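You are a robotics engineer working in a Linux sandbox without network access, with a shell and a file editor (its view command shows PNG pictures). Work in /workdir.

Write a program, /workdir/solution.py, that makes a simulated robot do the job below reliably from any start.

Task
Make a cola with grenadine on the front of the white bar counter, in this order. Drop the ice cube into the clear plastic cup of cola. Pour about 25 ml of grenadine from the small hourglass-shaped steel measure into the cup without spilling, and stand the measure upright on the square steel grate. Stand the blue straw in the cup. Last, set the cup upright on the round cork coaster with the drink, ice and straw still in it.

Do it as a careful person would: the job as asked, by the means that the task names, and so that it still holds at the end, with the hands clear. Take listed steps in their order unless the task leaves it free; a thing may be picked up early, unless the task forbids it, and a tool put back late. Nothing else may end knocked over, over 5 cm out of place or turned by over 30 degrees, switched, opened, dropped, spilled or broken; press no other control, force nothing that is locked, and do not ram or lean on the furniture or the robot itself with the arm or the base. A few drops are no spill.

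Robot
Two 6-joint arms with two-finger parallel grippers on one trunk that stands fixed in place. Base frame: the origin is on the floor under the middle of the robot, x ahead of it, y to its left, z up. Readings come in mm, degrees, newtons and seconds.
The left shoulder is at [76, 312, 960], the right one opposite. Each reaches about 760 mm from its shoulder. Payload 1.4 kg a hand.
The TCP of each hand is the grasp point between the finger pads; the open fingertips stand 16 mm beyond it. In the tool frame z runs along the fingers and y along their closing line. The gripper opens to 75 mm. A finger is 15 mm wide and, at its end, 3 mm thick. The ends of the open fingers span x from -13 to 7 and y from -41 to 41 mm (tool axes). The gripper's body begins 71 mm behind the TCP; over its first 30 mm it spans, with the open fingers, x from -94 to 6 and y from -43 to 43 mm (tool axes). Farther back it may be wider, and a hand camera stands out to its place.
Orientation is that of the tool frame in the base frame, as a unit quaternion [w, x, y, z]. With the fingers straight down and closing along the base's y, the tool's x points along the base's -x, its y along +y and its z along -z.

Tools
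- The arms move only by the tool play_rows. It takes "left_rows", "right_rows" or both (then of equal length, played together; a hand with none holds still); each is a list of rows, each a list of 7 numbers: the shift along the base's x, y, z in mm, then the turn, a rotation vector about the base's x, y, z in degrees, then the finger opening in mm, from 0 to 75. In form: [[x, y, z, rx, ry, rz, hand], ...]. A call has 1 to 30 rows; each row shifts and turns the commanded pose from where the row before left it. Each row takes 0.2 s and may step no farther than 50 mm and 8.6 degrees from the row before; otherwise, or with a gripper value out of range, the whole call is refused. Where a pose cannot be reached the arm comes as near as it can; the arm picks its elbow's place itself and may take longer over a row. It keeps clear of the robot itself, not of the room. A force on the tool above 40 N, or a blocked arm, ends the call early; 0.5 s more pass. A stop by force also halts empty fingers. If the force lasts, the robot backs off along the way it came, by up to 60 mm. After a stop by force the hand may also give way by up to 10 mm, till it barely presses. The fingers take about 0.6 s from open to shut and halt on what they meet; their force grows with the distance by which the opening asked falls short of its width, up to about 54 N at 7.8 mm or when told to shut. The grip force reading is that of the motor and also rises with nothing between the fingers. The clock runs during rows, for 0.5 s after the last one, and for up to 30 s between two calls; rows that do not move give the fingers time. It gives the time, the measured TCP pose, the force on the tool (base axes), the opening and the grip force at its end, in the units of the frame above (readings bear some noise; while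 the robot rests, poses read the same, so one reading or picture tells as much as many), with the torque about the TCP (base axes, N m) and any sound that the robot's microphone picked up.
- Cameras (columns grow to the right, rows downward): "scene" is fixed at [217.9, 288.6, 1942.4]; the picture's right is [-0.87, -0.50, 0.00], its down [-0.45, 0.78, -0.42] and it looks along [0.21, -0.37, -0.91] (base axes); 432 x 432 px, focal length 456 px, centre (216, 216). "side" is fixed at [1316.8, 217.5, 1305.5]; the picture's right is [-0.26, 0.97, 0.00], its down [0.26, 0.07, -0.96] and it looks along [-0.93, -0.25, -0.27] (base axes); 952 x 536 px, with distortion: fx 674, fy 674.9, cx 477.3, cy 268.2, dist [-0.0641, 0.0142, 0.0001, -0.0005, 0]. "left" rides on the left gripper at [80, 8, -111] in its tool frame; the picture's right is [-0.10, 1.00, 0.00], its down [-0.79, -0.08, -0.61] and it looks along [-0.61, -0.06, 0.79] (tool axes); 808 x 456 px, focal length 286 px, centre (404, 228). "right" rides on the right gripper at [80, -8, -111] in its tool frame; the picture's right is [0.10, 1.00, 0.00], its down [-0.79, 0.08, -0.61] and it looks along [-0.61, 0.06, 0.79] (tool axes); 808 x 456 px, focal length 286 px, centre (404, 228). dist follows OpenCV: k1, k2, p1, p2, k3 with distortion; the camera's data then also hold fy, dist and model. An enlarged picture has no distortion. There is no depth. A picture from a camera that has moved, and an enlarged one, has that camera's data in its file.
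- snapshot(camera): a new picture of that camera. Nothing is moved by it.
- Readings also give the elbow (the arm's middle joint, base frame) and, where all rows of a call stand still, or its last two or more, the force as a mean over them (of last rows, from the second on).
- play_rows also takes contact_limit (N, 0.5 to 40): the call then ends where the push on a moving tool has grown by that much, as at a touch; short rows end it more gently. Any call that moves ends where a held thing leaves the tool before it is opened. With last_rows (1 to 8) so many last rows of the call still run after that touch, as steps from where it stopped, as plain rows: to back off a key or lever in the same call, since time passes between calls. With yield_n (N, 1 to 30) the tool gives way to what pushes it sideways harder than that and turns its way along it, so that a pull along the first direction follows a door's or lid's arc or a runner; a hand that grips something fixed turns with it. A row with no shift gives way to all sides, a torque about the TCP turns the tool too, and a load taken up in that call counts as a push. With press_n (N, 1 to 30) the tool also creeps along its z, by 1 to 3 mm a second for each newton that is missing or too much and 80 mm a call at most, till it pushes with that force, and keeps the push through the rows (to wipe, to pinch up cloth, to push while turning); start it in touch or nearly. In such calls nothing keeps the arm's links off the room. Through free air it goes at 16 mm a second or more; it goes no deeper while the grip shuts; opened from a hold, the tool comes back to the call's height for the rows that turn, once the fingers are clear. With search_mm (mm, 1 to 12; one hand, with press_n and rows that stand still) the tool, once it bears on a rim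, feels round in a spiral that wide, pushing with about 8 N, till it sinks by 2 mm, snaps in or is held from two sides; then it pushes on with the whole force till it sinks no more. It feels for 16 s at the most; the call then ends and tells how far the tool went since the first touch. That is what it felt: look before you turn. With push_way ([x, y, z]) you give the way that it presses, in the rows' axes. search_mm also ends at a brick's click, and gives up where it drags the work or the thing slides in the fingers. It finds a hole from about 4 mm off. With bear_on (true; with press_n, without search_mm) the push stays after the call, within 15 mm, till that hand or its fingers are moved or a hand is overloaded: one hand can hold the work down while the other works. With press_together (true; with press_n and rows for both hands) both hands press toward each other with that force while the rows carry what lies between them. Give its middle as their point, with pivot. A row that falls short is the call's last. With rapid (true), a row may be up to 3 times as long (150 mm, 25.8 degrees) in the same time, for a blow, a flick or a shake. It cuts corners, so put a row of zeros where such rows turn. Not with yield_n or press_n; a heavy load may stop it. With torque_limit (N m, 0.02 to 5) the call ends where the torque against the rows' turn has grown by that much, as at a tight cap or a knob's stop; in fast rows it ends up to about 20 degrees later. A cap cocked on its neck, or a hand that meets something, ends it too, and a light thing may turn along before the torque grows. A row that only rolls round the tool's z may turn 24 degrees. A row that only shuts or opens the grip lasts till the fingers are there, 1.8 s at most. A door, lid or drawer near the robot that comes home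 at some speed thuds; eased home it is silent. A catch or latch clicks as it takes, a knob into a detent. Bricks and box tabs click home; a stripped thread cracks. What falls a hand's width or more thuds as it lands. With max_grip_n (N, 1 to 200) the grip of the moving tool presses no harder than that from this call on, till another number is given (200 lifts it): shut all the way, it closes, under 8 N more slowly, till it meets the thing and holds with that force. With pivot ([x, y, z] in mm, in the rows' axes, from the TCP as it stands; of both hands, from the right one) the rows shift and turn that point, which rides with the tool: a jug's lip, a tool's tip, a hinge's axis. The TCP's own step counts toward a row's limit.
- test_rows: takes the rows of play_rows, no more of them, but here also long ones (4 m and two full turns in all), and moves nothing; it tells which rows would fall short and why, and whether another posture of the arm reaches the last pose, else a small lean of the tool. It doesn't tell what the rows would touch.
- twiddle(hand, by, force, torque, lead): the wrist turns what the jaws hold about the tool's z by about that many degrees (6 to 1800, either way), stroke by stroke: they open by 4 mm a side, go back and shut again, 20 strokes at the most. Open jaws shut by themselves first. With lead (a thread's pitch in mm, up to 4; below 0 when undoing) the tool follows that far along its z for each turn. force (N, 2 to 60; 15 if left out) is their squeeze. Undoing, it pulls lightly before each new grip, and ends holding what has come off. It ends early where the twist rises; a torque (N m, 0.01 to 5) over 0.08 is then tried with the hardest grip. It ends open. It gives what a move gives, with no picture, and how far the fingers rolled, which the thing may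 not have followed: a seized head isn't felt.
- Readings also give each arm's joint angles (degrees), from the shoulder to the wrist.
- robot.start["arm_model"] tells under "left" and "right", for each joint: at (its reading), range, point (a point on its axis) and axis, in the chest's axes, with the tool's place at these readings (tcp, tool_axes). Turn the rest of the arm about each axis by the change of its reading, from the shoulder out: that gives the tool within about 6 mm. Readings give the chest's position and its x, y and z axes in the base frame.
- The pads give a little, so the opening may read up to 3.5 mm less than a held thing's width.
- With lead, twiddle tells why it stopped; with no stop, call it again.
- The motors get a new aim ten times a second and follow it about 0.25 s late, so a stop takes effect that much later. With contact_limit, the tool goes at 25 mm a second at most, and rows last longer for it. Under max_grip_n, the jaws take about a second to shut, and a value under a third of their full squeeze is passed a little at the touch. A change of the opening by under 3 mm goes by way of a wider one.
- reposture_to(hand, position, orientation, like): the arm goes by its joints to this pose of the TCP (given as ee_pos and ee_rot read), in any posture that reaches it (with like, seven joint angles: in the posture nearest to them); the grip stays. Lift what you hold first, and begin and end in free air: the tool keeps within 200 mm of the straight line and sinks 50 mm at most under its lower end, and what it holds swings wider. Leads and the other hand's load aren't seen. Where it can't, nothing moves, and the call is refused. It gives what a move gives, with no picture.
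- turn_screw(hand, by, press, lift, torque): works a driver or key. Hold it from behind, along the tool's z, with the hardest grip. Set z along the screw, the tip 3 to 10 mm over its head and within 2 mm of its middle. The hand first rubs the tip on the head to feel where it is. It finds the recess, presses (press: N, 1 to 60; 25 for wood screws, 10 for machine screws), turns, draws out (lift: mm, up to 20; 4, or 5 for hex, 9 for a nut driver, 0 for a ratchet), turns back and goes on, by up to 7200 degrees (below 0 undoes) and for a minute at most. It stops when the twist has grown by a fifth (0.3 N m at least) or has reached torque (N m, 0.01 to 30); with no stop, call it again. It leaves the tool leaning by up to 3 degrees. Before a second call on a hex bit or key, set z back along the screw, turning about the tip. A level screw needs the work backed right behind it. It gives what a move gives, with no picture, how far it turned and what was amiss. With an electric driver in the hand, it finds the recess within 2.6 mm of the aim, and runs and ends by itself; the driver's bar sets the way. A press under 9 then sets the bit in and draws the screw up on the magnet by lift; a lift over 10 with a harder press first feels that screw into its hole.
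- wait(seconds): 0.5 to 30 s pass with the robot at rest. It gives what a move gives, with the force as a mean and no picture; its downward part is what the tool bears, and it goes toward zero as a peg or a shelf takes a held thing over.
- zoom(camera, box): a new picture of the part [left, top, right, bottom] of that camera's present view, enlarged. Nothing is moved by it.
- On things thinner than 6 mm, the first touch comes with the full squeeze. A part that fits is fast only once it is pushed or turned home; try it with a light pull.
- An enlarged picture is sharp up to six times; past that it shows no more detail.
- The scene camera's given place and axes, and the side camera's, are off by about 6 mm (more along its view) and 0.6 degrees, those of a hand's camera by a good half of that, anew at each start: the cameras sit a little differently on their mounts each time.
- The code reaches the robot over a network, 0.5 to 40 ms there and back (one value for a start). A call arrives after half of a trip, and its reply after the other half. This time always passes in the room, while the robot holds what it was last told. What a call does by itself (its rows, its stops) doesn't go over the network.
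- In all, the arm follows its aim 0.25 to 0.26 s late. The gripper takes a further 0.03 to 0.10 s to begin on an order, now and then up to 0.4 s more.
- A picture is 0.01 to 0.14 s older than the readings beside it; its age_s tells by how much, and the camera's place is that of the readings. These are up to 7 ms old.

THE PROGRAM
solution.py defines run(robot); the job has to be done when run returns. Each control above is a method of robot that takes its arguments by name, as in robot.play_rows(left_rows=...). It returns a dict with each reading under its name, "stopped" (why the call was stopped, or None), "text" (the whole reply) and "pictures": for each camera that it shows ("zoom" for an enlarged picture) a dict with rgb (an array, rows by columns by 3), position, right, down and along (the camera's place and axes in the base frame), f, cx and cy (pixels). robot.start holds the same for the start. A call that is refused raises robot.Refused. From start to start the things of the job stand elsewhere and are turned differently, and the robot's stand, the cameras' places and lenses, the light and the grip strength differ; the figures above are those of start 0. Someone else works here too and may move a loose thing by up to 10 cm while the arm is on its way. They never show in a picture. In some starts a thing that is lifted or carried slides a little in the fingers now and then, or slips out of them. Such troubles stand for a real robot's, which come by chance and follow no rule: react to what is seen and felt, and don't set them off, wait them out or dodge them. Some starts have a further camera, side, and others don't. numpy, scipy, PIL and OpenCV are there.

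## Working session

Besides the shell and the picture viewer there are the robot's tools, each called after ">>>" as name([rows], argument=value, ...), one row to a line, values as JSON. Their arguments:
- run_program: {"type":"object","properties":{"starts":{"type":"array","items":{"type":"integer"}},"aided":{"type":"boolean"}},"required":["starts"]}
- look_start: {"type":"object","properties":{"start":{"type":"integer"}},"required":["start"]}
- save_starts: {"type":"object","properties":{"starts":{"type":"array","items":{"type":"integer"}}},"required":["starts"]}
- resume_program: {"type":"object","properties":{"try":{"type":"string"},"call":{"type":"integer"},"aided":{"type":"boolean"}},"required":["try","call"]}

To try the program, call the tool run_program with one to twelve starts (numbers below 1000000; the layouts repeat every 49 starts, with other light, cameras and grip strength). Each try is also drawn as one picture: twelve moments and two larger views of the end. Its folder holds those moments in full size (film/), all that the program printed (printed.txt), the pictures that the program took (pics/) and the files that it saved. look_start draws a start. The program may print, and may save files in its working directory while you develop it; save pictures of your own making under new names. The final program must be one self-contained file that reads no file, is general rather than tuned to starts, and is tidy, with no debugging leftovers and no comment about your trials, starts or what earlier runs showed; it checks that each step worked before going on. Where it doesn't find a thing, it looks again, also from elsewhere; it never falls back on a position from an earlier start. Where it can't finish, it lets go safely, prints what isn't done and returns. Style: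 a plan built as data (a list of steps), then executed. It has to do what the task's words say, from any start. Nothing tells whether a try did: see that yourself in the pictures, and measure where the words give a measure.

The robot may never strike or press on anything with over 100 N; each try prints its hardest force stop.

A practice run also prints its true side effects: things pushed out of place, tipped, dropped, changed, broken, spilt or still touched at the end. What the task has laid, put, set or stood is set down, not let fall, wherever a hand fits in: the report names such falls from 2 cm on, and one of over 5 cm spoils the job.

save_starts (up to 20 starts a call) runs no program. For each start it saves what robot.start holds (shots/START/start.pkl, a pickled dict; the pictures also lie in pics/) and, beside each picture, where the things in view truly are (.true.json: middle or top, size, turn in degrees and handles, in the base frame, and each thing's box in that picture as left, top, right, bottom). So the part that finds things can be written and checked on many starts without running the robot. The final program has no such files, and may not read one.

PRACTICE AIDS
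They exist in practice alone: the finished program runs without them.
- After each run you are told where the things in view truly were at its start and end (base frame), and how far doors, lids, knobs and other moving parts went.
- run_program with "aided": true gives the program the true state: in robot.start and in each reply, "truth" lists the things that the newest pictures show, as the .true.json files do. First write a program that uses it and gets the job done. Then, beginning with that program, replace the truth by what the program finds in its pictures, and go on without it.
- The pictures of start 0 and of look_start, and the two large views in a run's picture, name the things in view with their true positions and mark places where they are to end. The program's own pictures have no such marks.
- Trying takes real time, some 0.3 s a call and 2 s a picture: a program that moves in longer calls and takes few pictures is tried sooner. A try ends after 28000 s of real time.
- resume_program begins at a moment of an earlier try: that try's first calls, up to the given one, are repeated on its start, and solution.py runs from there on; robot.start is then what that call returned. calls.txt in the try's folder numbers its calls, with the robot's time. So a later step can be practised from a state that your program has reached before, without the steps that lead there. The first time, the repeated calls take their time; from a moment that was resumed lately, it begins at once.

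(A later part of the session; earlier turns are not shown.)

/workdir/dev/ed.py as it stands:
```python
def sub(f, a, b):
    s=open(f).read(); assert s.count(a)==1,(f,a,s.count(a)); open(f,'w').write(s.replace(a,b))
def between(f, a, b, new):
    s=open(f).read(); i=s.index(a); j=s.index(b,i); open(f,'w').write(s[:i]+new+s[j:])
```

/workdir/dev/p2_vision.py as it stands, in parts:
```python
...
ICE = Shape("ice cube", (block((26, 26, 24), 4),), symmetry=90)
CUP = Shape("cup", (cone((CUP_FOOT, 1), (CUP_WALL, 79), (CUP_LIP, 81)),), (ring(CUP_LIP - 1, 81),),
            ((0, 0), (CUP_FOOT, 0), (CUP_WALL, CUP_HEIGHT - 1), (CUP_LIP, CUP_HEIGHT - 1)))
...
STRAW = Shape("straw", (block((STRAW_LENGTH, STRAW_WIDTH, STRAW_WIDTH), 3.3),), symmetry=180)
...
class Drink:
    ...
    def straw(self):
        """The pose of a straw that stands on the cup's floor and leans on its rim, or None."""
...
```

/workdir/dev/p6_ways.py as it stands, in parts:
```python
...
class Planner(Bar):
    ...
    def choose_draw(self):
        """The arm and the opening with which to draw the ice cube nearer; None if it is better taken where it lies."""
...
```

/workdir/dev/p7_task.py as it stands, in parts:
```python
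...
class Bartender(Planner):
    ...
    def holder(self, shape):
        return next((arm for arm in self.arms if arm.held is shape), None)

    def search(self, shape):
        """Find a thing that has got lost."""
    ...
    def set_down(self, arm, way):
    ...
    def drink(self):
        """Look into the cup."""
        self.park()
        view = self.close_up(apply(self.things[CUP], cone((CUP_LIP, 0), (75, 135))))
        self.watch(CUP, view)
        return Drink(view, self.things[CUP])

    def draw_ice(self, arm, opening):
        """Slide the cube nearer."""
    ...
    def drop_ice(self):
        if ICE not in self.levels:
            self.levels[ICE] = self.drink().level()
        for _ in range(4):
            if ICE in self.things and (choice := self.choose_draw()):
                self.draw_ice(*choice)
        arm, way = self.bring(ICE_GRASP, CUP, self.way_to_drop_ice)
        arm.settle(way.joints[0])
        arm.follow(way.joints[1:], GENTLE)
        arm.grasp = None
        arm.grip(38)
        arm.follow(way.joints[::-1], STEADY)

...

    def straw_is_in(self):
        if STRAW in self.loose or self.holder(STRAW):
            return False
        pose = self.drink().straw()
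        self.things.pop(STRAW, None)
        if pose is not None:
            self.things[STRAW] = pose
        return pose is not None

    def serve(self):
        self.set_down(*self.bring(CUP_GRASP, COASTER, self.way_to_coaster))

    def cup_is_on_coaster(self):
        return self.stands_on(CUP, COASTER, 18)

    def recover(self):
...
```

```bash
cd /workdir/dev; cat p5_bar.py p6_ways.py
```

```text
# ---------------------------------------------------------------- the scene

class Bar:
    """The robot's arms and what it knows of the things on the counter."""
    SEARCH_ORDER = (COASTER, CUP, MEASURE, GRATE, STRAW, ICE)
    LEAST_SCORE = {COASTER: 0.45, CUP: 0.4, MEASURE: 0.4, GRATE: 0.42, STRAW: 0.6, ICE: 0.5}
    LEAST_HAND_SCORE = {COASTER: 0.35, CUP: 0.3, MEASURE: 0.3, GRATE: 0.35, STRAW: 0.4, ICE: 0.38}
    WANDER = {shape: (3, 3, 0, 0, 0, turn)      # how far a second look may correct a thing
              for shape, turn in {COASTER: 0, CUP: 0, MEASURE: 0, GRATE: 1.5, STRAW: 1.5, ICE: 6}.items()}

    def __init__(self, robot):
        self.robot = robot
        self.arms = [Arm(robot, side) for side in SIDES]
        self.overview = View(robot.start["pictures"]["scene"], camera_pose(robot.start["pictures"]["scene"]))
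        self.stated = self.overview.pose
        self.things = {}
        self.loose = list(self.SEARCH_ORDER)        # what is to be found on the bare counter
        self.doubted = set()                        # what seemed to have moved since the last survey
        self.trusted = set()                        # what seemed so, but hadn't
        self.tried = []                             # where a hand has reached for the ice cube
        self.landmarks = None

    def without(self, *shapes):
        return {shape: pose for shape, pose in self.things.items() if shape not in shapes}

    def scene_view(self, picture):
        view = View(picture, self.overview.pose)
        for arm in self.arms:
            arm.hide(view)
        return view

    def zoom(self, box):
        return self.robot.zoom(camera="scene", box=[int(edge) for edge in box])["pictures"]["zoom"]

    def close_up(self, points):
        """An enlarged view of the scene camera that takes in these points."""
        pixels, size = self.overview.project(points), len(self.overview.rgb)
        side = int(np.clip(np.ptp(pixels, axis=0).max() + 24, size / 6, size))
        corner = np.clip((pixels.min(0) + pixels.max(0) - side) // 2, 0, size - side)
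        return self.scene_view(self.zoom([*corner, *(corner + side)]))

    def mosaic(self):
        size = len(self.overview.rgb) // 3
        tiles = [[self.zoom(size * np.array([column, row, column + 1, row + 1])) for column in range(3)]
                 for row in range(3)]
        rgb = np.vstack([np.hstack([tile["rgb"] for tile in row]) for row in tiles])
        return self.scene_view({**tiles[0][0], "rgb": rgb})

    def park(self, swing=0):
        """Take the arms out of the scene camera's way. A drink stays upright."""
        for arm in self.arms:
            goal = PARK + (swing, 0, 0, 0, 0, 0)
            if arm.held in (MEASURE, CUP):
                pitch = arm.joints[1:4].sum()
                goal[1] += max(0, pitch - 165)
                goal[3:] = pitch - goal[1:3].sum(), *arm.joints[4:]
            if np.abs(arm.joints - goal).max() > 8:
                arm.travel(goal, self.things)

    def unfold(self):
        """Take the hands up past the counter's edge, and out of the scene camera's way."""
        for arm in self.arms:
            tool = arm.tool
            path = arm.chain.solve(between(tool, shift(UP * max(0, 1010 - tool[Z, 3])) @ tool, 8))
            arm.follow(np.clip(path, JOINT_LOW + 5, JOINT_HIGH - 5), QUICK)
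            arm.follow(np.linspace(arm.joints, PARK, 20), QUICK)

    def arms_are_raised(self):
        return all(np.abs(arm.joints - PARK).max() < 8 for arm in self.arms)

    def things_are_found(self):
        return all(shape in self.things for shape in self.loose)

    def spot(self, top, shape, others):
        """The likeliest pose of a shape, and how well it fits there. Close-ups decide between near rivals."""
        guesses, rivals = list(top.guesses(shape, others)), []
        if shape in self.things:
            guesses.append((self.things[shape], guesses[-1][1]))
        for guess, likeness in guesses:
            pose, score = top.match(shape, guess)
            failures = sum(shape is ICE and length(place(pose) - spot) < 20 for spot in self.tried)
            rivals.append((score + 0.5 * likeness - 0.2 * failures, pose, score))
        rivals.sort(key=lambda rival: -rival[0])
        rivals = [rival for rival in rivals if rival[0] > rivals[0][0] - 0.35]
        if all(length(place(pose) - place(rivals[0][1])) < 20 for _, pose, _ in rivals):
            return rivals[0][1:]
        rivals = [(worth, *fit([self.close_up(apply(pose, shape.cloud))], shape, pose, self.WANDER[shape]))
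                  for worth, pose, _ in rivals]
        return max(rivals, key=lambda rival: rival[0] + rival[2])[1:]

    def survey(self):
        """Find everything that lies on the counter; with the arms elsewhere if something doesn't show."""
        for swing in (0, -25, 25):
            self.park(swing)
            view = self.mosaic()
            top, found = TopView(view), self.without(*self.loose)
            for shape in sorted(self.loose, key=self.SEARCH_ORDER.index):
                found[shape], score = self.spot(top, shape, found)
                if score < self.LEAST_SCORE[shape]:
                    break
            else:
                self.trusted = {shape for shape in self.doubted | self.trusted if shape in self.things
                                and length(place(found[shape]) - place(self.things[shape])) < 8}
                self.things, self.doubted, self.landmarks = found, set(), Landmarks(view, found)
                return
        raise Setback(f"the {shape.name} is not to be seen")

    def refit(self, shape, view=None):
        """Match a standing thing to a hand's view, or else to a close-up. Tells whether it is still there."""
        old, least = self.things[shape], (self.LEAST_HAND_SCORE if view else self.LEAST_SCORE)[shape]
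        view = view or self.close_up(apply(old, shape.cloud))
        pose, score = fit([view], shape, old, self.WANDER[shape])
        if score > least:
            # A view from low down tells the thing's bearing, but hardly its distance or its turn.
            ray = place(old) - place(view.pose)
            steepness, way = min(1, 1.5 * (ray[Z] / length(ray)) ** 2), ray[:2] / length(ray[:2])
            change = difference(pose, old) * (1, 1, 1, 1, 1, steepness)
            change[:2] -= (1 - steepness) * (change[:2] @ way) * way
            self.things[shape] = moved(old, change)
        return score > least

    def watch(self, shape, view=None):
        """Make sure that a thing hasn't been moved."""
        if not (self.refit(shape, view) or shape in self.trusted):
            self.doubted.add(shape)
            raise Setback(f"the {shape.name} is not where it was")

    def step_aside(self, arm, shape):
        """Swing an arm just out of the scene camera's line to a thing."""
        joints = arm.joints + np.outer(sorted(range(-44, 45, 4), key=abs), (1, 0, 0, 0, 0, 0))
        centres, radii = arm.body(joints)
        ray = place(self.overview.pose) - place(self.things[shape])
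        gaps = length(np.cross(centres - place(self.things[shape]), ray / length(ray))) - radii
        free = (gaps.min(1) > 80) & (arm.clearance(joints, self.things, arm.opening, arm.held, arm.hold) > 10)
        if free.any():
            arm.travel(joints[np.argmax(free)], self.things)
        else:
            self.park()

    def sight(self, arm, view, doubt=0.3):
        """Improve the calibration with a picture from a hand, and set that view's pose right."""
        located = self.landmarks.locate(view, self.things, doubt)
        if located:
            arm.model.sightings.append(Sighting(arm.links, *located[:2], self.overview.pose, located[2]))
            pose = calibrate([one.model for one in self.arms], self.stated)

            def corrected(points):
                return self.overview.onto(self.overview.project(points), points[:, Z], pose)

            for shape, old in self.things.items():
                middle = apply(old, shape.cloud).mean(0, keepdims=True)
                self.things[shape] = shift((corrected(middle) - middle)[0]) @ old
            self.landmarks.marks = corrected(self.landmarks.marks[0]), self.landmarks.marks[1]
            self.overview.pose = self.landmarks.scene.pose = pose
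        view.pose = arm.tool @ arm.model.seat

    def viewpoints(self, arm, count):
        """Postures, as unlike as can be, from which a hand's camera sees much of the things."""
        spots = np.array([place(pose) for pose in self.things.values()])
        draw = RANDOM.uniform((360, -600, 1060, -50, 25, -70), (760, 600, 1150, 50, 85, 70), (4000, 6))
        headings = bearing(draw[:, :3] - arm.chain.root) + draw[:, 3]
        tools = shift(draw[:, :3]) @ pointing(headings, draw[:, 4]) @ about(Z, draw[:, 5])
        joints = arm.chain.solve(tools)
        tools, joints = tools[arm.room(joints) > 8], joints[arm.room(joints) > 8]
        blank = View(self.robot.start["pictures"][arm.side], arm.model.seat)
        for side in (1, -1):
            blank.cover(finger(OPEN, side, 4), blank.free)
        blank.cover(PALM, blank.free)
        local = apply(np.linalg.inv(tools), spots + 20 * UP)
        shown = sample(cv2.erode(blank.free, np.ones((21, 21)), borderValue=0), blank.project(local), cv2.INTER_NEAREST)
        worth = (shown * np.minimum(1, 300 / length(local - place(arm.model.seat)))).sum(1)
        worth *= arm.clearance(joints, self.things, OPEN) > 45
        novelty = np.full(len(joints), 60.0)
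        for _ in range(count):
            chosen = joints[np.argmax(worth * novelty)]
            novelty = np.minimum(novelty, length(joints - chosen))
            yield chosen

    def calibrate_arms(self):
        for arm in self.arms:
            for joints in self.viewpoints(arm, 10):
                if arm.model.is_sure():
                    break
                arm.travel(joints, self.things, leeway=40)
                if arm.model.tips is None:
                    arm.sight_tips()
                self.sight(arm, arm.look(), 1 if len(arm.model.sightings) < 2 else 0.5)
            self.park()

    def arms_are_calibrated(self):
        return all(arm.model.is_sure() for arm in self.arms)


# ------------------------------------------------------------------ grasps

@dataclass(frozen=True)
class Grasp:
    """How a thing is picked up."""
    shape: Shape
    tools: np.ndarray       # tool poses in the thing's frame,
    costs: np.ndarray       # and how much each is disliked
    opening: float
    force: float
    widths: tuple           # between which the fingers come to rest on it
    slack: tuple = ()       # how far it may slide and turn in them, where the hand's camera can tell

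    def holds(self, width):
        return self.widths[0] < width < self.widths[1]


def fingertips(opening, section=0):
    """Corners of both fingers at their ends, or at a section farther back."""
    return np.vstack([finger(opening, side)[4 * section:4 * section + 4] for side in (1, -1)])


def ice_grasp(opening=54):
    """By two sides, with the fingertips low and past its middle."""
    pitch, low = grid((30, 33, 36, 40, 46, 54, 62, 72, 82), (3, 8))
    tools = pointing(0, pitch)
    tools[:, :3, 3] = vectors(-8 * np.cos(np.radians(pitch)), 0,
                              low - apply(tools, fingertips(opening))[..., Z].min(1))
    return Grasp(ICE, tools, 0.1 * np.abs(pitch - 66) + 0.6 * (low - 3), opening, 15, (18, 39))


def measure_grasp():
    """Across its mouth, from the side."""
    pitch = np.array([17.0, 20, 25, 30, 36, 44])
    tools = shift(vectors(0 * pitch, 0, MEASURE_HEIGHT - 15)) @ pointing(0, pitch)
    return Grasp(MEASURE, tools, 0.1 * np.abs(pitch - 25), OPEN, 40, (25, 48), (3, 1, 3, 7, 7, 0))


def straw_grasp(opening=36):
    """Near one end, with the fingertips on the counter."""
    pitch, along = grid((50, 58, 66, 74, 82, 90), (-62, -50, 50, 62))
    tools = pointing(0, pitch)
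    tools[:, :3, 3] = vectors(along - 13 * np.cos(np.radians(pitch)), 0,
                              0.3 - apply(tools, fingertips(opening))[..., Z].min(1))
    costs = 0.25 * (90 - pitch) + 0.1 * (62 - np.abs(along))
    return Grasp(STRAW, tools, costs, opening, 15, (2, 10))


def cup_grasp():
    """By its wall, with one finger inside."""
    pitch, side = grid((32, 40, 50, 60, 70, 80), (1, -1))
    tools = shift(vectors(-2, side * (CUP_WALL - 1), CUP_HEIGHT - 8)) @ about(X, -5 * side) @ pointing(0, pitch)
    return Grasp(CUP, tools, 0.2 * np.abs(pitch - 70), 34, 20, (0.5, 16), (3, 3, 4, 3, 3, 0))


ICE_GRASP, MEASURE_GRASP, STRAW_GRASP, CUP_GRASP = ice_grasp(), measure_grasp(), straw_grasp(), cup_grasp()


# -------------------------------------------------------------------- ways

# The pour: the measure's tilt, and its lip's place past the cup's middle and over its rim. What
# runs down the measure's outside while it is steep drips into the cup.
POUR = np.array([(0, 10, 100), (13, 10, 96), (24, 10, 90), (36, 8, 79), (48, 2, 64), (60, -4, 47), (80, -12, 32)], float)
DOSE, DOSE_TILT, ML_PER_DEGREE = 25.0, 68.0, 0.4
DRAW_PRESS = 14.0       # how far below its way the hand is told to go while it draws the ice cube


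@dataclass
class Way:
    """True joint angles for each pose of a move, and how much it is disliked."""
    cost: float
    joints: np.ndarray


def best_way(arm, tools, costs, opening, things, held=None, hold=None, rises=()):
    """The best of some sequences of tool poses, or None. It begins with its first pose raised."""
    joints = arm.chain.solve(tools)
    joints = np.concatenate([raised(joints[:, :1], np.array(rises, float)), joints], 1)
    room = arm.room(joints).min(1)
    joints, room, costs = joints[room > 1], room[room > 1], np.broadcast_to(costs, room.shape)[room > 1]
    costs = (costs + np.maximum(0, 12 - room) + np.abs(joints[:, -1, 4:] - (90, 0)) @ (0.03, 0.02)
             + 0.01 * np.minimum(length(joints[:, 0] - arm.joints), 60))
    order, way = np.argsort(costs), Way(np.inf, None)
    for first in range(0, len(order), 20):
        batch = order[first:first + 20]
        if way.cost < costs[batch[0]] + 1:
            break
        path = np.linspace(joints[batch, :-1], joints[batch, 1:], 4)
        gaps = arm.clearance(path, things, opening, held, hold).min((0, 2))
        totals = np.where(gaps > 2, costs[batch] + np.maximum(0, 12 - gaps) ** 2 / 4, np.inf)
        if totals.min() < way.cost:
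            way = Way(totals.min(), joints[batch[np.argmin(totals)]])
    return way if np.isfinite(way.cost) else None


class Planner(Bar):
    """Works out where the arms have to go. A hold is a thing's pose in the tool frame."""

    def __init__(self, robot):
        super().__init__(robot)
        self.tilt = DOSE_TILT           # at which the pour ends
        self.ice_spot = np.zeros(2)     # from the cup's middle

    def way_to_pick(self, arm, grasp, tool):
        shape = grasp.shape
        turn, skew = grid(range(0, 360, shape.symmetry or 10), range(-35, 36, 7) if shape is ICE else [0])
        tools = (self.things[shape] @ about(Z, turn + skew) @ tool)[:, None] @ shift(vectors(0, 0, (-55, -32, -14, 0)))
        return best_way(arm, tools, 0.012 * skew ** 2, grasp.opening, self.things, rises=(20,))

    def way_to_draw_ice(self, arm, opening):
        """The lower fingertip hooks over the cube's far edge and slides it nearer. The steeper it is, the better."""
        ranges = np.array([(-40, 40), (15, 45), (-112, 112), (15, 22), (-60, 60), (30, 125)])
        heading, pitch, roll, past, aside, far = np.random.default_rng(0).uniform(*ranges.T, (60000, 6)).T
        cube, others = place(self.things[ICE]), self.without(ICE)
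        facing = about(Z, bearing(cube - arm.chain.root) + heading)
        tools = facing @ pointing(0, pitch) @ about(Z, roll)
        corners = apply(tools, np.where(tools[:, Z, Y, None, None] < 0, finger(opening, 1)[:8], finger(opening, -1)[:8]))
        tip, lowest = corners[:, :4].mean(1), corners[:, :4, Z].min(1)
        slope = (corners[:, 4:, Z].min(1) - lowest) / 12
        tools[:, :3, 3] = cube + past[:, None] * facing[:, :3, X] + vectors(*-tip.T[:2], ICE.height - 4 - lowest)
        chosen = (slope > 0.07) & (arm.room(arm.chain.solve(tools)) > 1)
        tools, facing, slope, past, aside, far = (part[chosen] for part in (tools, facing, slope, past, aside, far))
        pulls = apply(facing @ about(Z, aside), vectors((0, 1, 2, 3), 0, 0) / -3) * far[:, None, None]
        gaps = np.min([shape.distance(apply(np.linalg.inv(pose), cube + pulls)) for shape, pose in others.items()], 0)
        left = length((cube + pulls[:, -1] - arm.chain.root)[:, :2])
        costs = (1 / (slope + 0.03) + 0.08 * (22 - past) ** 2 + 0.1 * np.abs(aside) + 0.02 * far + 0.03 * opening
                 + 0.12 * np.maximum(0, left - 570) + np.maximum(0, 60 - gaps[:, -1]) ** 2 / 80)
        clear = gaps.min(1) > 25
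        higher = {shape: shift(0.6 * DRAW_PRESS * UP) @ pose for shape, pose in others.items()}
        return best_way(arm, (shift(pulls) @ tools[:, None])[clear], costs[clear], opening, higher, rises=(20,))

    def way_to_drop_ice(self, arm, hold):
        heading, pitch, depth = grid(range(-45, 46, 15), (28, 35, 45, 55, 65, 75), (0, 8, 16, 24))
        cup = place(self.things[CUP])
        tools = pointing(bearing(cup - arm.chain.root) + heading, pitch)
        tools[:, :3, 3] = cup + vectors(0, 0, CUP_HEIGHT - depth) - apply(tools @ hold, 12 * UP[None])[:, 0]
        sequence = shift(vectors(0, 0, (depth[:, None] + 36) * (1, 0.5, 0))) @ tools[:, None]
        return best_way(arm, sequence, 0.3 * (24 - depth), 38, self.without(ICE), ICE, hold)

    def way_to_pour(self, arm, hold):
        """The lip is kept away from the fingers as far as the arm's reach allows."""
        tilts = np.linspace(0, self.tilt, 6)
        past, over = (np.interp(tilts, POUR[:, 0], POUR[:, column]) for column in (1, 2))
        heading, aside = grid(range(-60, 61, 8), (0, -15, 15, -28, 28, -38, 38, -48, 48, -58, 58, -68, 68))
        cup = place(self.things[CUP])
        toward = (bearing(cup - arm.chain.root) + heading + aside)[:, None]
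        facing = bearing(np.linalg.inv(hold)[:3, Z])
        measures = (shift(cup) @ about(Z, toward) @ shift(vectors(past, 0, CUP_HEIGHT + over)) @ about(Y, tilts)
                    @ shift((-MEASURE_RIM, 0, -MEASURE_HEIGHT)) @ about(Z, -aside - facing)[:, None])
        return best_way(arm, measures @ np.linalg.inv(hold), 10 * (np.abs(aside) / 48) ** 3, 2 * MEASURE_RIM,
                        self.without(MEASURE), MEASURE, hold)

    def way_to_stand(self, arm, hold, grasp, spots, costs):
        """Stand a thing on one of these spots. If it has to lean a little, it rights itself when let go."""
        for lean in (0, 6, 12):
            index, turn, toward = grid(range(len(spots)), range(0, 360, 10), range(0, 360, 60) if lean else [0])
            index, leaning = index.astype(int), about(Z, toward) @ about(Y, lean) @ about(Z, -toward)
            tools = shift(spots[index]) @ about(Z, turn) @ leaning @ np.linalg.inv(hold)
            way = best_way(arm, tools[:, None], costs[index] + 2 * lean, grasp.opening,
                           self.without(grasp.shape), rises=(32, 15))
            if way:
                return way
        return None

    def way_to_grate(self, arm, hold):
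        offsets = vectors(*grid(*[(0, -16, 16, -32, 32)] * 2), 0)
        spots = apply(self.things[GRATE], offsets + GRATE.height * UP)
        return self.way_to_stand(arm, hold, MEASURE_GRASP, spots, 0.01 * length(offsets) ** 2)

    def way_to_coaster(self, arm, hold):
        spots = place(self.things[COASTER])[None] + COASTER.height * UP
        return self.way_to_stand(arm, hold, CUP_GRASP, spots, np.zeros(1))

    def way_to_counter(self, arm, hold, grasp):
        """To a free spot among the other things, if possible one that both arms can reach."""
        others = self.without(grasp.shape)
        corners = np.array([place(pose) for pose in self.things.values()])
        shares = np.random.default_rng(0).dirichlet(np.full(len(corners), 0.4), 400)
        spots = shares @ corners * (1, 1, 0) + COUNTER * UP
        gaps = np.min([shape.distance(apply(np.linalg.inv(pose), spots)) for shape, pose in others.items()], 0)
        far = np.max([length(spots - one.chain.root) for one in self.arms], 0)
        costs = 0.3 * np.maximum(0, 90 - gaps) + 0.1 * np.maximum(0, far - 560) + 1000 * (gaps < 45)
        fallback = None
        for index in np.argsort(costs)[:12]:
            ways = {one: self.way_to_stand(one, hold, grasp, spots[[index]], costs[[index]]) for one in self.arms}
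            if all(ways.values()):
                return ways[arm]
            fallback = fallback or ways[arm]
        return fallback

    def way_to_insert(self, arm, hold):
        """The straw enters by the middle of the mouth and goes down near the wall, beside the ice."""
        spot, twist, roll = grid(range(0, 360, 30), (0, -35, 35, -65, 65), range(0, 360, 15))
        cup = place(self.things[CUP])
        foot = cup + apply(about(Z, spot), np.array([[21.0, 0, 4]]))[:, 0]
        axis = cup + apply(about(Z, spot + twist), np.array([[27.0, 0, CUP_HEIGHT]]))[:, 0] - foot
        end = -np.sign(np.linalg.inv(hold)[X, 3])
        lean = np.degrees(np.arctan2(length(axis[:, :2]), axis[:, Z]))
        straws = (shift(foot) @ about(Z, bearing(axis)) @ about(Y, lean) @ about(Z, roll) @ about(Y, 90 * end)
                  @ shift((-end * STRAW_LENGTH / 2, 0, -STRAW_WIDTH / 2)))
        offsets = (cup - foot)[:, None] * vectors((1, 1, 0, 0), (1, 1, 0, 0), 0) + vectors(0, 0, (105, 68, 38, 0))
        sequence = shift(offsets) @ (straws @ np.linalg.inv(hold))[:, None]
        costs = 0.02 * np.abs(twist) + 2 * np.maximum(0, 25 - length((foot - cup)[:, :2] - self.ice_spot))
        return best_way(arm, sequence, costs, 24, self.without(STRAW))

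    def choose(self, grasp, way, later=None):
        """The arm and the tool pose that best suit the picking, the way, and if possible a later way; or None."""
        best, least = None, np.inf
        for index in np.argsort(grasp.costs):
            tool, hold = grasp.tools[index], np.linalg.inv(grasp.tools[index])
            for arm in self.arms:
                if grasp.costs[index] + 4 < least and (pick := self.way_to_pick(arm, grasp, tool)):
                    cost = grasp.costs[index] + pick.cost
                    if cost + 2 < least and (move := way(arm, hold)):
                        after = later and later(arm, hold)
                        cost += move.cost + (after.cost if after else 25 if later else 0)
                        if cost < least:
                            best, least = (arm, tool), cost
        return best

    def choose_draw(self):
        """The arm and the opening with which to draw the ice cube nearer; None if it is better taken where it lies."""
        picks = (self.way_to_pick(arm, ICE_GRASP, tool) for arm in self.arms for tool in ICE_GRASP.tools)
        least = min((way.cost for way in picks if way), default=np.inf)
        if least < 10:
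            return None
        draws = {choice: way.cost for choice in itertools.product(self.arms, (0, OPEN))
                 if (way := self.way_to_draw_ice(*choice)) and way.cost < least + 10}
        return min(draws, key=draws.get, default=None)
```

```bash
cd /workdir/dev; cat dbg.py x1.py ed.py
```

```text
# ======== dev instrumentation (not part of the final program)
import resource, faulthandler, pickle, time, traceback, io, sys
np.set_printoptions(precision=1, suppress=True, linewidth=200)
_N = {'ice cube': ICE, 'clear plastic cup': CUP, 'spirit measure': MEASURE, 'drip tray grate': GRATE, 'paper straw': STRAW, 'coaster': COASTER}
class Keep:
    def append(s, x):
        with open('keep.pkl', 'ab') as f: pickle.dump(x, f)
class D:
    truth = {}; t = 0; bar = None; n = 0; side = False; robot = None; keep = Keep(); told = {}; sidepic = None; moves = []; resume = None; calibrated = False; W = None; log = open('log.txt', 'w')
faulthandler.enable(D.log)
def say(*a): print(f'[{D.t:.0f}]', *a, file=D.log, flush=True)
def tell(*a): say(*a); print(f'[{D.t:.0f}]', *a)
class Proxy:
    def __init__(s, r): s._r = r; s.start = r.start; s.Refused = r.Refused; s.calls = 0; s._note(r.start)
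    def _note(s, r):
        D.t = r.get('time', D.t)
        for t in r.get('truth') or []:
            k = _N.get(t['name'])
            if not k: continue
            D.truth[k] = t; old = D.told.setdefault(k, t)
            held = D.bar and any(a.held is k or (a.held is CUP and k in (ICE, STRAW)) for a in D.bar.arms)
            if held or (k is ICE and D.bar and ICE not in D.bar.loose): D.told[k] = t
            elif length(np.subtract(t['centre'], old['centre'])) > 2.5:
                say('  MOVED', k.name, np.subtract(t['centre'], old['centre']), 'tilt', t.get('tilt'), 'hands', [int(length(place(a.tool) - old['centre'])) for a in D.bar.arms] if D.bar else '', 'call', s.calls); D.told[k] = t
        for k, v in r.items():
            if 'out of reach' in k or 'sound' in k or 'heard' in k or 'micro' in k: say('  reply', k[:40], str(v)[:150])
        if r.get('stopped'): tell('  STOPPED', r['stopped'])
        return r
    def __getattr__(s, name):
        f = getattr(s._r, name)
        def g(**k): s.calls += 1; return s._note(f(**k))
        return g
def rel(k):
    "true centre of k in the frame the program uses"
    t = D.truth.get(k)
    if not t: return None
    c = np.array(t['centre'])
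    return c + (np.r_[np.r_[c[:2] - D.W[0], 1] @ D.W[1], 0] if D.W else 0)
def align():
    ks = [k for k in D.bar.things if k in D.truth and k is not STRAW and length(place(D.bar.things[k])[:2] - D.truth[k]['centre'][:2]) < 15]
    if len(ks) < 3: return
    A = np.array([[*D.truth[k]['centre'][:2], 1] for k in ks]); B = np.array([place(D.bar.things[k])[:2] for k in ks]) - A[:, :2]
    m = A[:, :2].mean(0); D.W = m, np.linalg.lstsq(np.vstack([np.c_[A[:, :2] - m, A[:, 2]], [[40, 0, 0], [0, 40, 0]]]), np.vstack([B, np.zeros((2, 2))]), rcond=None)[0]
def centre(k, pose): return apply(pose, UP[None] * k.height / 2)[0]
def err(k, pose):
    if k not in D.truth: return k.name
    ax = X if k is STRAW else Z
    return f"{k.name} est-true {centre(k, pose) - rel(k)} tilt {np.degrees(np.arccos(min(1, abs(pose[Z, ax])))):.0f}/{D.truth[k].get('tilt')}"
def savepic(tag, view, marks=()):
    im = view.rgb.copy()
    for k, p in marks:
        for u in np.nan_to_num(view.project(apply(p, k.outline(view, p)[0])))[::2]: cv2.circle(im, (int(u[0] + .5), int(u[1] + .5)), 0 if len(im) < 440 else 1, (0, 255, 0), -1)
    D.n += 1; cv2.imwrite(f'd{D.n:03d}_{tag}.jpg', im[..., ::-1]); return D.n
def keep(tag, v, **more):
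    th = dict(D.bar.things)
    for a in D.bar.arms:
        if a.held: th[a.held] = a.tool @ a.hold
    D.keep.append(dict(tag=tag, t=D.t, n=D.n, rgb=v.rgb, focal=v.focal, centre=v.centre, pose=v.pose, free=v.free, things={k.name: p for k, p in th.items()}, truth={k.name: {**D.truth[k], 'rel': rel(k)} for k in D.truth}, **more))
def side(tag, point, half=110):
    if not D.side or not D.sidepic: return
    p = D.sidepic; v = View(p, camera_pose(p)); h = half * v.focal / length(point - place(v.pose))
    u = np.clip(v.project(np.array(point)[None])[0], (1.8 * h, h), np.array(p['rgb'].shape[1::-1]) - (1.8 * h, h))
    z = D.robot.zoom(camera='side', box=[int(u[0] - 1.77 * h), int(u[1] - h), int(u[0] + 1.77 * h), int(u[1] + h)])['pictures']['zoom']
    savepic('side_' + tag, View(z, camera_pose(z))); D.keep.append(dict(tag='side_' + tag, t=D.t, pic=z, truth={k.name: t for k, t in D.truth.items()}))
def wrap(owner, name):
    def deco(f):
        old = owner[name] if isinstance(owner, dict) else getattr(owner, name)
        new = lambda *a, **k: f(old, *a, **k)
        owner.__setitem__(name, new) if isinstance(owner, dict) else setattr(owner, name, new)
    return deco
@wrap(Bar, '__init__')
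def _(old, s, r): old(s, r); D.bar = s; D.sidepic = r.start['pictures'].get('side')
@wrap(Bar, 'sight')
def _(old, s, arm, view, *a):
    t0 = arm.tool; view.score = 0; n = len(arm.model.sightings); old(s, arm, view, *a)
    if D.calibrated:
        say('sight %.2f' % view.score, *(('chi %.1f' % length(arm.model.misfits[-1]), difference(arm.tool, t0)[:3]) if len(arm.model.sightings) > n else ()))
        keep('hand', view, side=arm.side, tool=arm.tool, held=arm.held and arm.held.name)
@wrap(Bar, 'close_up')
def _(old, s, *a): v = old(s, *a); keep('scene', v); return v
@wrap(Bar, 'mosaic')
def _(old, s):
    v = old(s); say('mosaic')
    if D.calibrated: keep('mosaic', v); savepic('mosaic', v)
    return v
_infind = []
@wrap(TopView, 'match')
def _(old, s, *a): _infind.append(1); r = old(s, *a); _infind.pop(); return r
@wrap(Bar, 'spot')
def _(old, s, top, shape, *a):
    r = old(s, top, shape, *a); say('find %.2f' % r[1], err(shape, r[0])); return r
@wrap(globals(), 'fit')
def _(old, views, shape, pose, *a, **k):
    r = old(views, shape, pose, *a, **k)
    if not _infind and shape not in (TIPS, Drink.LIP): say('held' if k.get('pivot') is not None else 'fit', 'scene' if views[0].rgb.shape[1] == 432 else 'hand', '%.2f' % r[1], difference(r[0], pose), err(shape, r[0]), 'pic', [savepic('fit', v, [(shape, r[0])]) for v in views])
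    return r
@wrap(Arm, 'steer')
def _(old, s, w, **k):
    pre = dict(q0=s.reading, lead0=s.lead, droop=s.droop); old(s, w, **k)
    D.moves.append(dict(**pre, side=s.side, held=s.held and s.held.name, goal=s.model.readings(w), cmd=s.nominal.solve(s.aim), q=s.reading, err=difference(s.tool, s.chain.tool(w[-1])), t=D.t, **k))
@wrap(Arm, 'settle')
def _(old, s, joints, *a):
    c = D.robot.calls; e0 = place(s.tool) - place(s.chain.tool(joints)); old(s, joints, *a); e = place(s.tool) - place(s.chain.tool(joints))
    say('settle', e0, '->', e, D.robot.calls - c)
@wrap(Arm, 'lower')
def _(old, s, joints):
    c = D.robot.calls; h = old(s, joints); say('lower', difference(s.tool, s.chain.tool(joints)), D.robot.calls - c, 'z', D.truth.get(s.held, {}).get('foot_top_z')); return h
@wrap(Arm, 'grip')
def _(old, s, opening, *a):
    t0 = s.tool; h = s.held
    if opening == 0: side('pre', place(s.tool))
    old(s, opening, *a); say('grip', opening, s.side, s.width, 'tcp', place(s.tool), 'shifted', difference(s.tool, t0)[:3], 'q', np.round(s.reading))
@wrap(Bartender, 'pick')
def _(old, s, g, arm, tool):
    say('pick', g.shape.name, arm.side, 'pitch %.0f' % np.degrees(np.arcsin(-tool[2, 2])), place(tool)); old(s, g, arm, tool); side('held', place(arm.tool) - 20 * UP); say('picked call', D.robot.calls, err(arm.held, arm.tool @ arm.hold))
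@wrap(Bartender, 'release')
def _(old, s, arm, *a):
    k = arm.held; side('release', place(arm.tool) - 40 * UP); say('release w', arm.width, err(k, arm.tool @ arm.hold), 'z', D.truth.get(k, {}).get('foot_top_z')); old(s, arm, *a); say('released', D.truth.get(k))
class Pk(pickle.Pickler):
    def persistent_id(s, o):
        if o is D.robot: return 'robot'
        if isinstance(o, (Shape, Grasp)): return next(k for k, v in globals().items() if v is o)
        if isinstance(o, type) and o.__name__ in globals() and globals()[o.__name__] is o and o.__module__ == Bar.__module__: return o.__name__
class Upk(pickle.Unpickler):
    def persistent_load(s, k): return D.robot if k == 'robot' else globals()[k]
def checkpoint(name):
    for v in (D.bar.overview, D.bar.landmarks.scene): v._fields = {}; v.__dict__.pop('logs', None)
    Pk(open(f'state_{name}.pkl', 'wb')).dump((D.bar, D.W, D.sidepic, D.robot.calls)); say('CHECKPOINT', name, 'call', D.robot.calls)
@wrap(globals(), 'carry_out')
def _(old, bar, step):
    i = PLAN.index(step)
    if i > 2: checkpoint(i)
    t0 = time.time(); r = old(bar, step); say('==', step.words, r, 'real %.0f' % (time.time() - t0))
    if i == 2:
        D.calibrated = True; align()
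        for a in bar.arms: say('cal', a.side, a.model.values[:6], a.model.values[12:18], 'chi', length(a.model.misfits))
    if i in (3, 4, 6, 7) and CUP in bar.things: side('cup', place(bar.things[CUP]) + (41 if i < 6 else 70) * UP, 55 if i < 6 else 90)
    return r
@wrap(Setback, '__init__')
def _(old, s, *a): say('SETBACK', *a); old(s, *a)
_run = run
def _resumed(bar, i):
    for step in PLAN[i:]:
        if not carry_out(bar, step): return
def run(robot):
    D.robot = Proxy(robot); t0 = time.time()
    try:
        if D.resume:
            D.bar, D.W, D.sidepic, D.robot.calls = Upk(open(D.resume[0], 'rb')).load(); D.calibrated = True; _resumed(D.bar, D.resume[1])
        else: _run(D.robot)
    except Exception: traceback.print_exc(file=sys.stdout)
    tell('calls', D.robot.calls, 'real %.0f' % (time.time() - t0), 'cpu %.0f' % time.process_time(), 'MB', resource.getrusage(0).ru_maxrss // 1024)
    pickle.dump(D.moves, open('moves.pkl', 'wb'))
D.side = True
@wrap(Bartender, 'bring')
def _(old, s, g, *a):
    r = old(s, g, *a); checkpoint('bring_' + g.shape.name.split()[0] + '_' + a[0].name); say('brought', err(g.shape, r[0].tool @ r[0].hold), 'cost %.1f' % r[1].cost); return r
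@wrap(Arm, 'follow')
def _(old, s, path, pace):
    old(s, path, pace)
    if getattr(D, 'drawing', 0) and pace == GENTLE: side('draw', place(s.tool), 80); say('draw tool', place(s.tool), 'ice', rel(ICE))
    if pace == (7, 2.4): side('pour', place(D.bar.things[CUP]) + 80 * UP, 100); savepic('pour', s.look()); tell('pour', err(MEASURE, s.tool @ s.hold), s.width)
@wrap(Drink, 'level')
def _(old, s): r = old(s); say('level', r, 'pic', savepic('drink', s.view)); return r
@wrap(Drink, 'ice')
def _(old, s): r = old(s); say('ice', r, np.subtract(D.truth[ICE]['centre'], D.truth[CUP]['centre']) if D.truth else ''); return r
@wrap(Drink, 'straw')
def _(old, s): r = old(s); say('straw %.2f' % s.straw_score, r is not None and err(STRAW, r), 'pic', savepic('drink', s.view, [] if r is None else [(STRAW, r)])); return r
@wrap(Bartender, 'draw_ice')
def _(old, s, arm, opening):
    c0 = np.array(D.truth[ICE]['centre']) if D.truth else 0; say('draw', arm.side, opening); D.drawing = True; old(s, arm, opening); D.drawing = False; tell('drawn', D.truth and (D.truth[ICE]['centre'] - c0, D.truth[ICE]), err(ICE, s.things[ICE]))
def sub(f, a, b):
    s=open(f).read(); assert s.count(a)==1,(f,a,s.count(a)); open(f,'w').write(s.replace(a,b))
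def between(f, a, b, new):
    s=open(f).read(); i=s.index(a); j=s.index(b,i); open(f,'w').write(s[:i]+new+s[j:])
```

```bash
cd /workdir/dev; python - <<'E'
from ed import *
sub('p7_task.py','''        for _ in range(4):
            if ICE in self.things and (choice := self.choose_draw()):
                self.draw_ice(*choice)
''','''        for _ in range(4):
            choice = ICE in self.things and self.choose_draw()
            if not choice:
                break
            self.draw_ice(*choice)
''')
sub('p7_task.py','''    def serve(self):
        self.set_down(''','''    def serve(self):
        if not self.holder(CUP):
            if CUP not in self.things:
                self.search(CUP)
            self.find_straw()
        self.set_down(''')
between('p7_task.py','    def straw_is_in(self):','    def serve(self):','''    def find_straw(self):
        """Note how the straw leans in the cup."""
        pose = self.drink().straw()
        self.things.pop(STRAW, None)
        if pose is not None:
            self.things[STRAW] = pose

    def straw_is_in(self):
        if STRAW in self.loose or self.holder(STRAW):
            return False
        self.find_straw()
        return STRAW in self.things

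''')
E
./build.sh dev x1.py; python -c "print([343+k for k in (24,39,46,33,38,48,16,13,11,41)])"; free -m
```

```text
1834 ../solution.py
[367, 382, 389, 376, 381, 391, 359, 356, 354, 384]
               total        used        free      shared  buff/cache   available
Mem:            3984         360        3517          13         341        3624
Swap:              0           0           0
```

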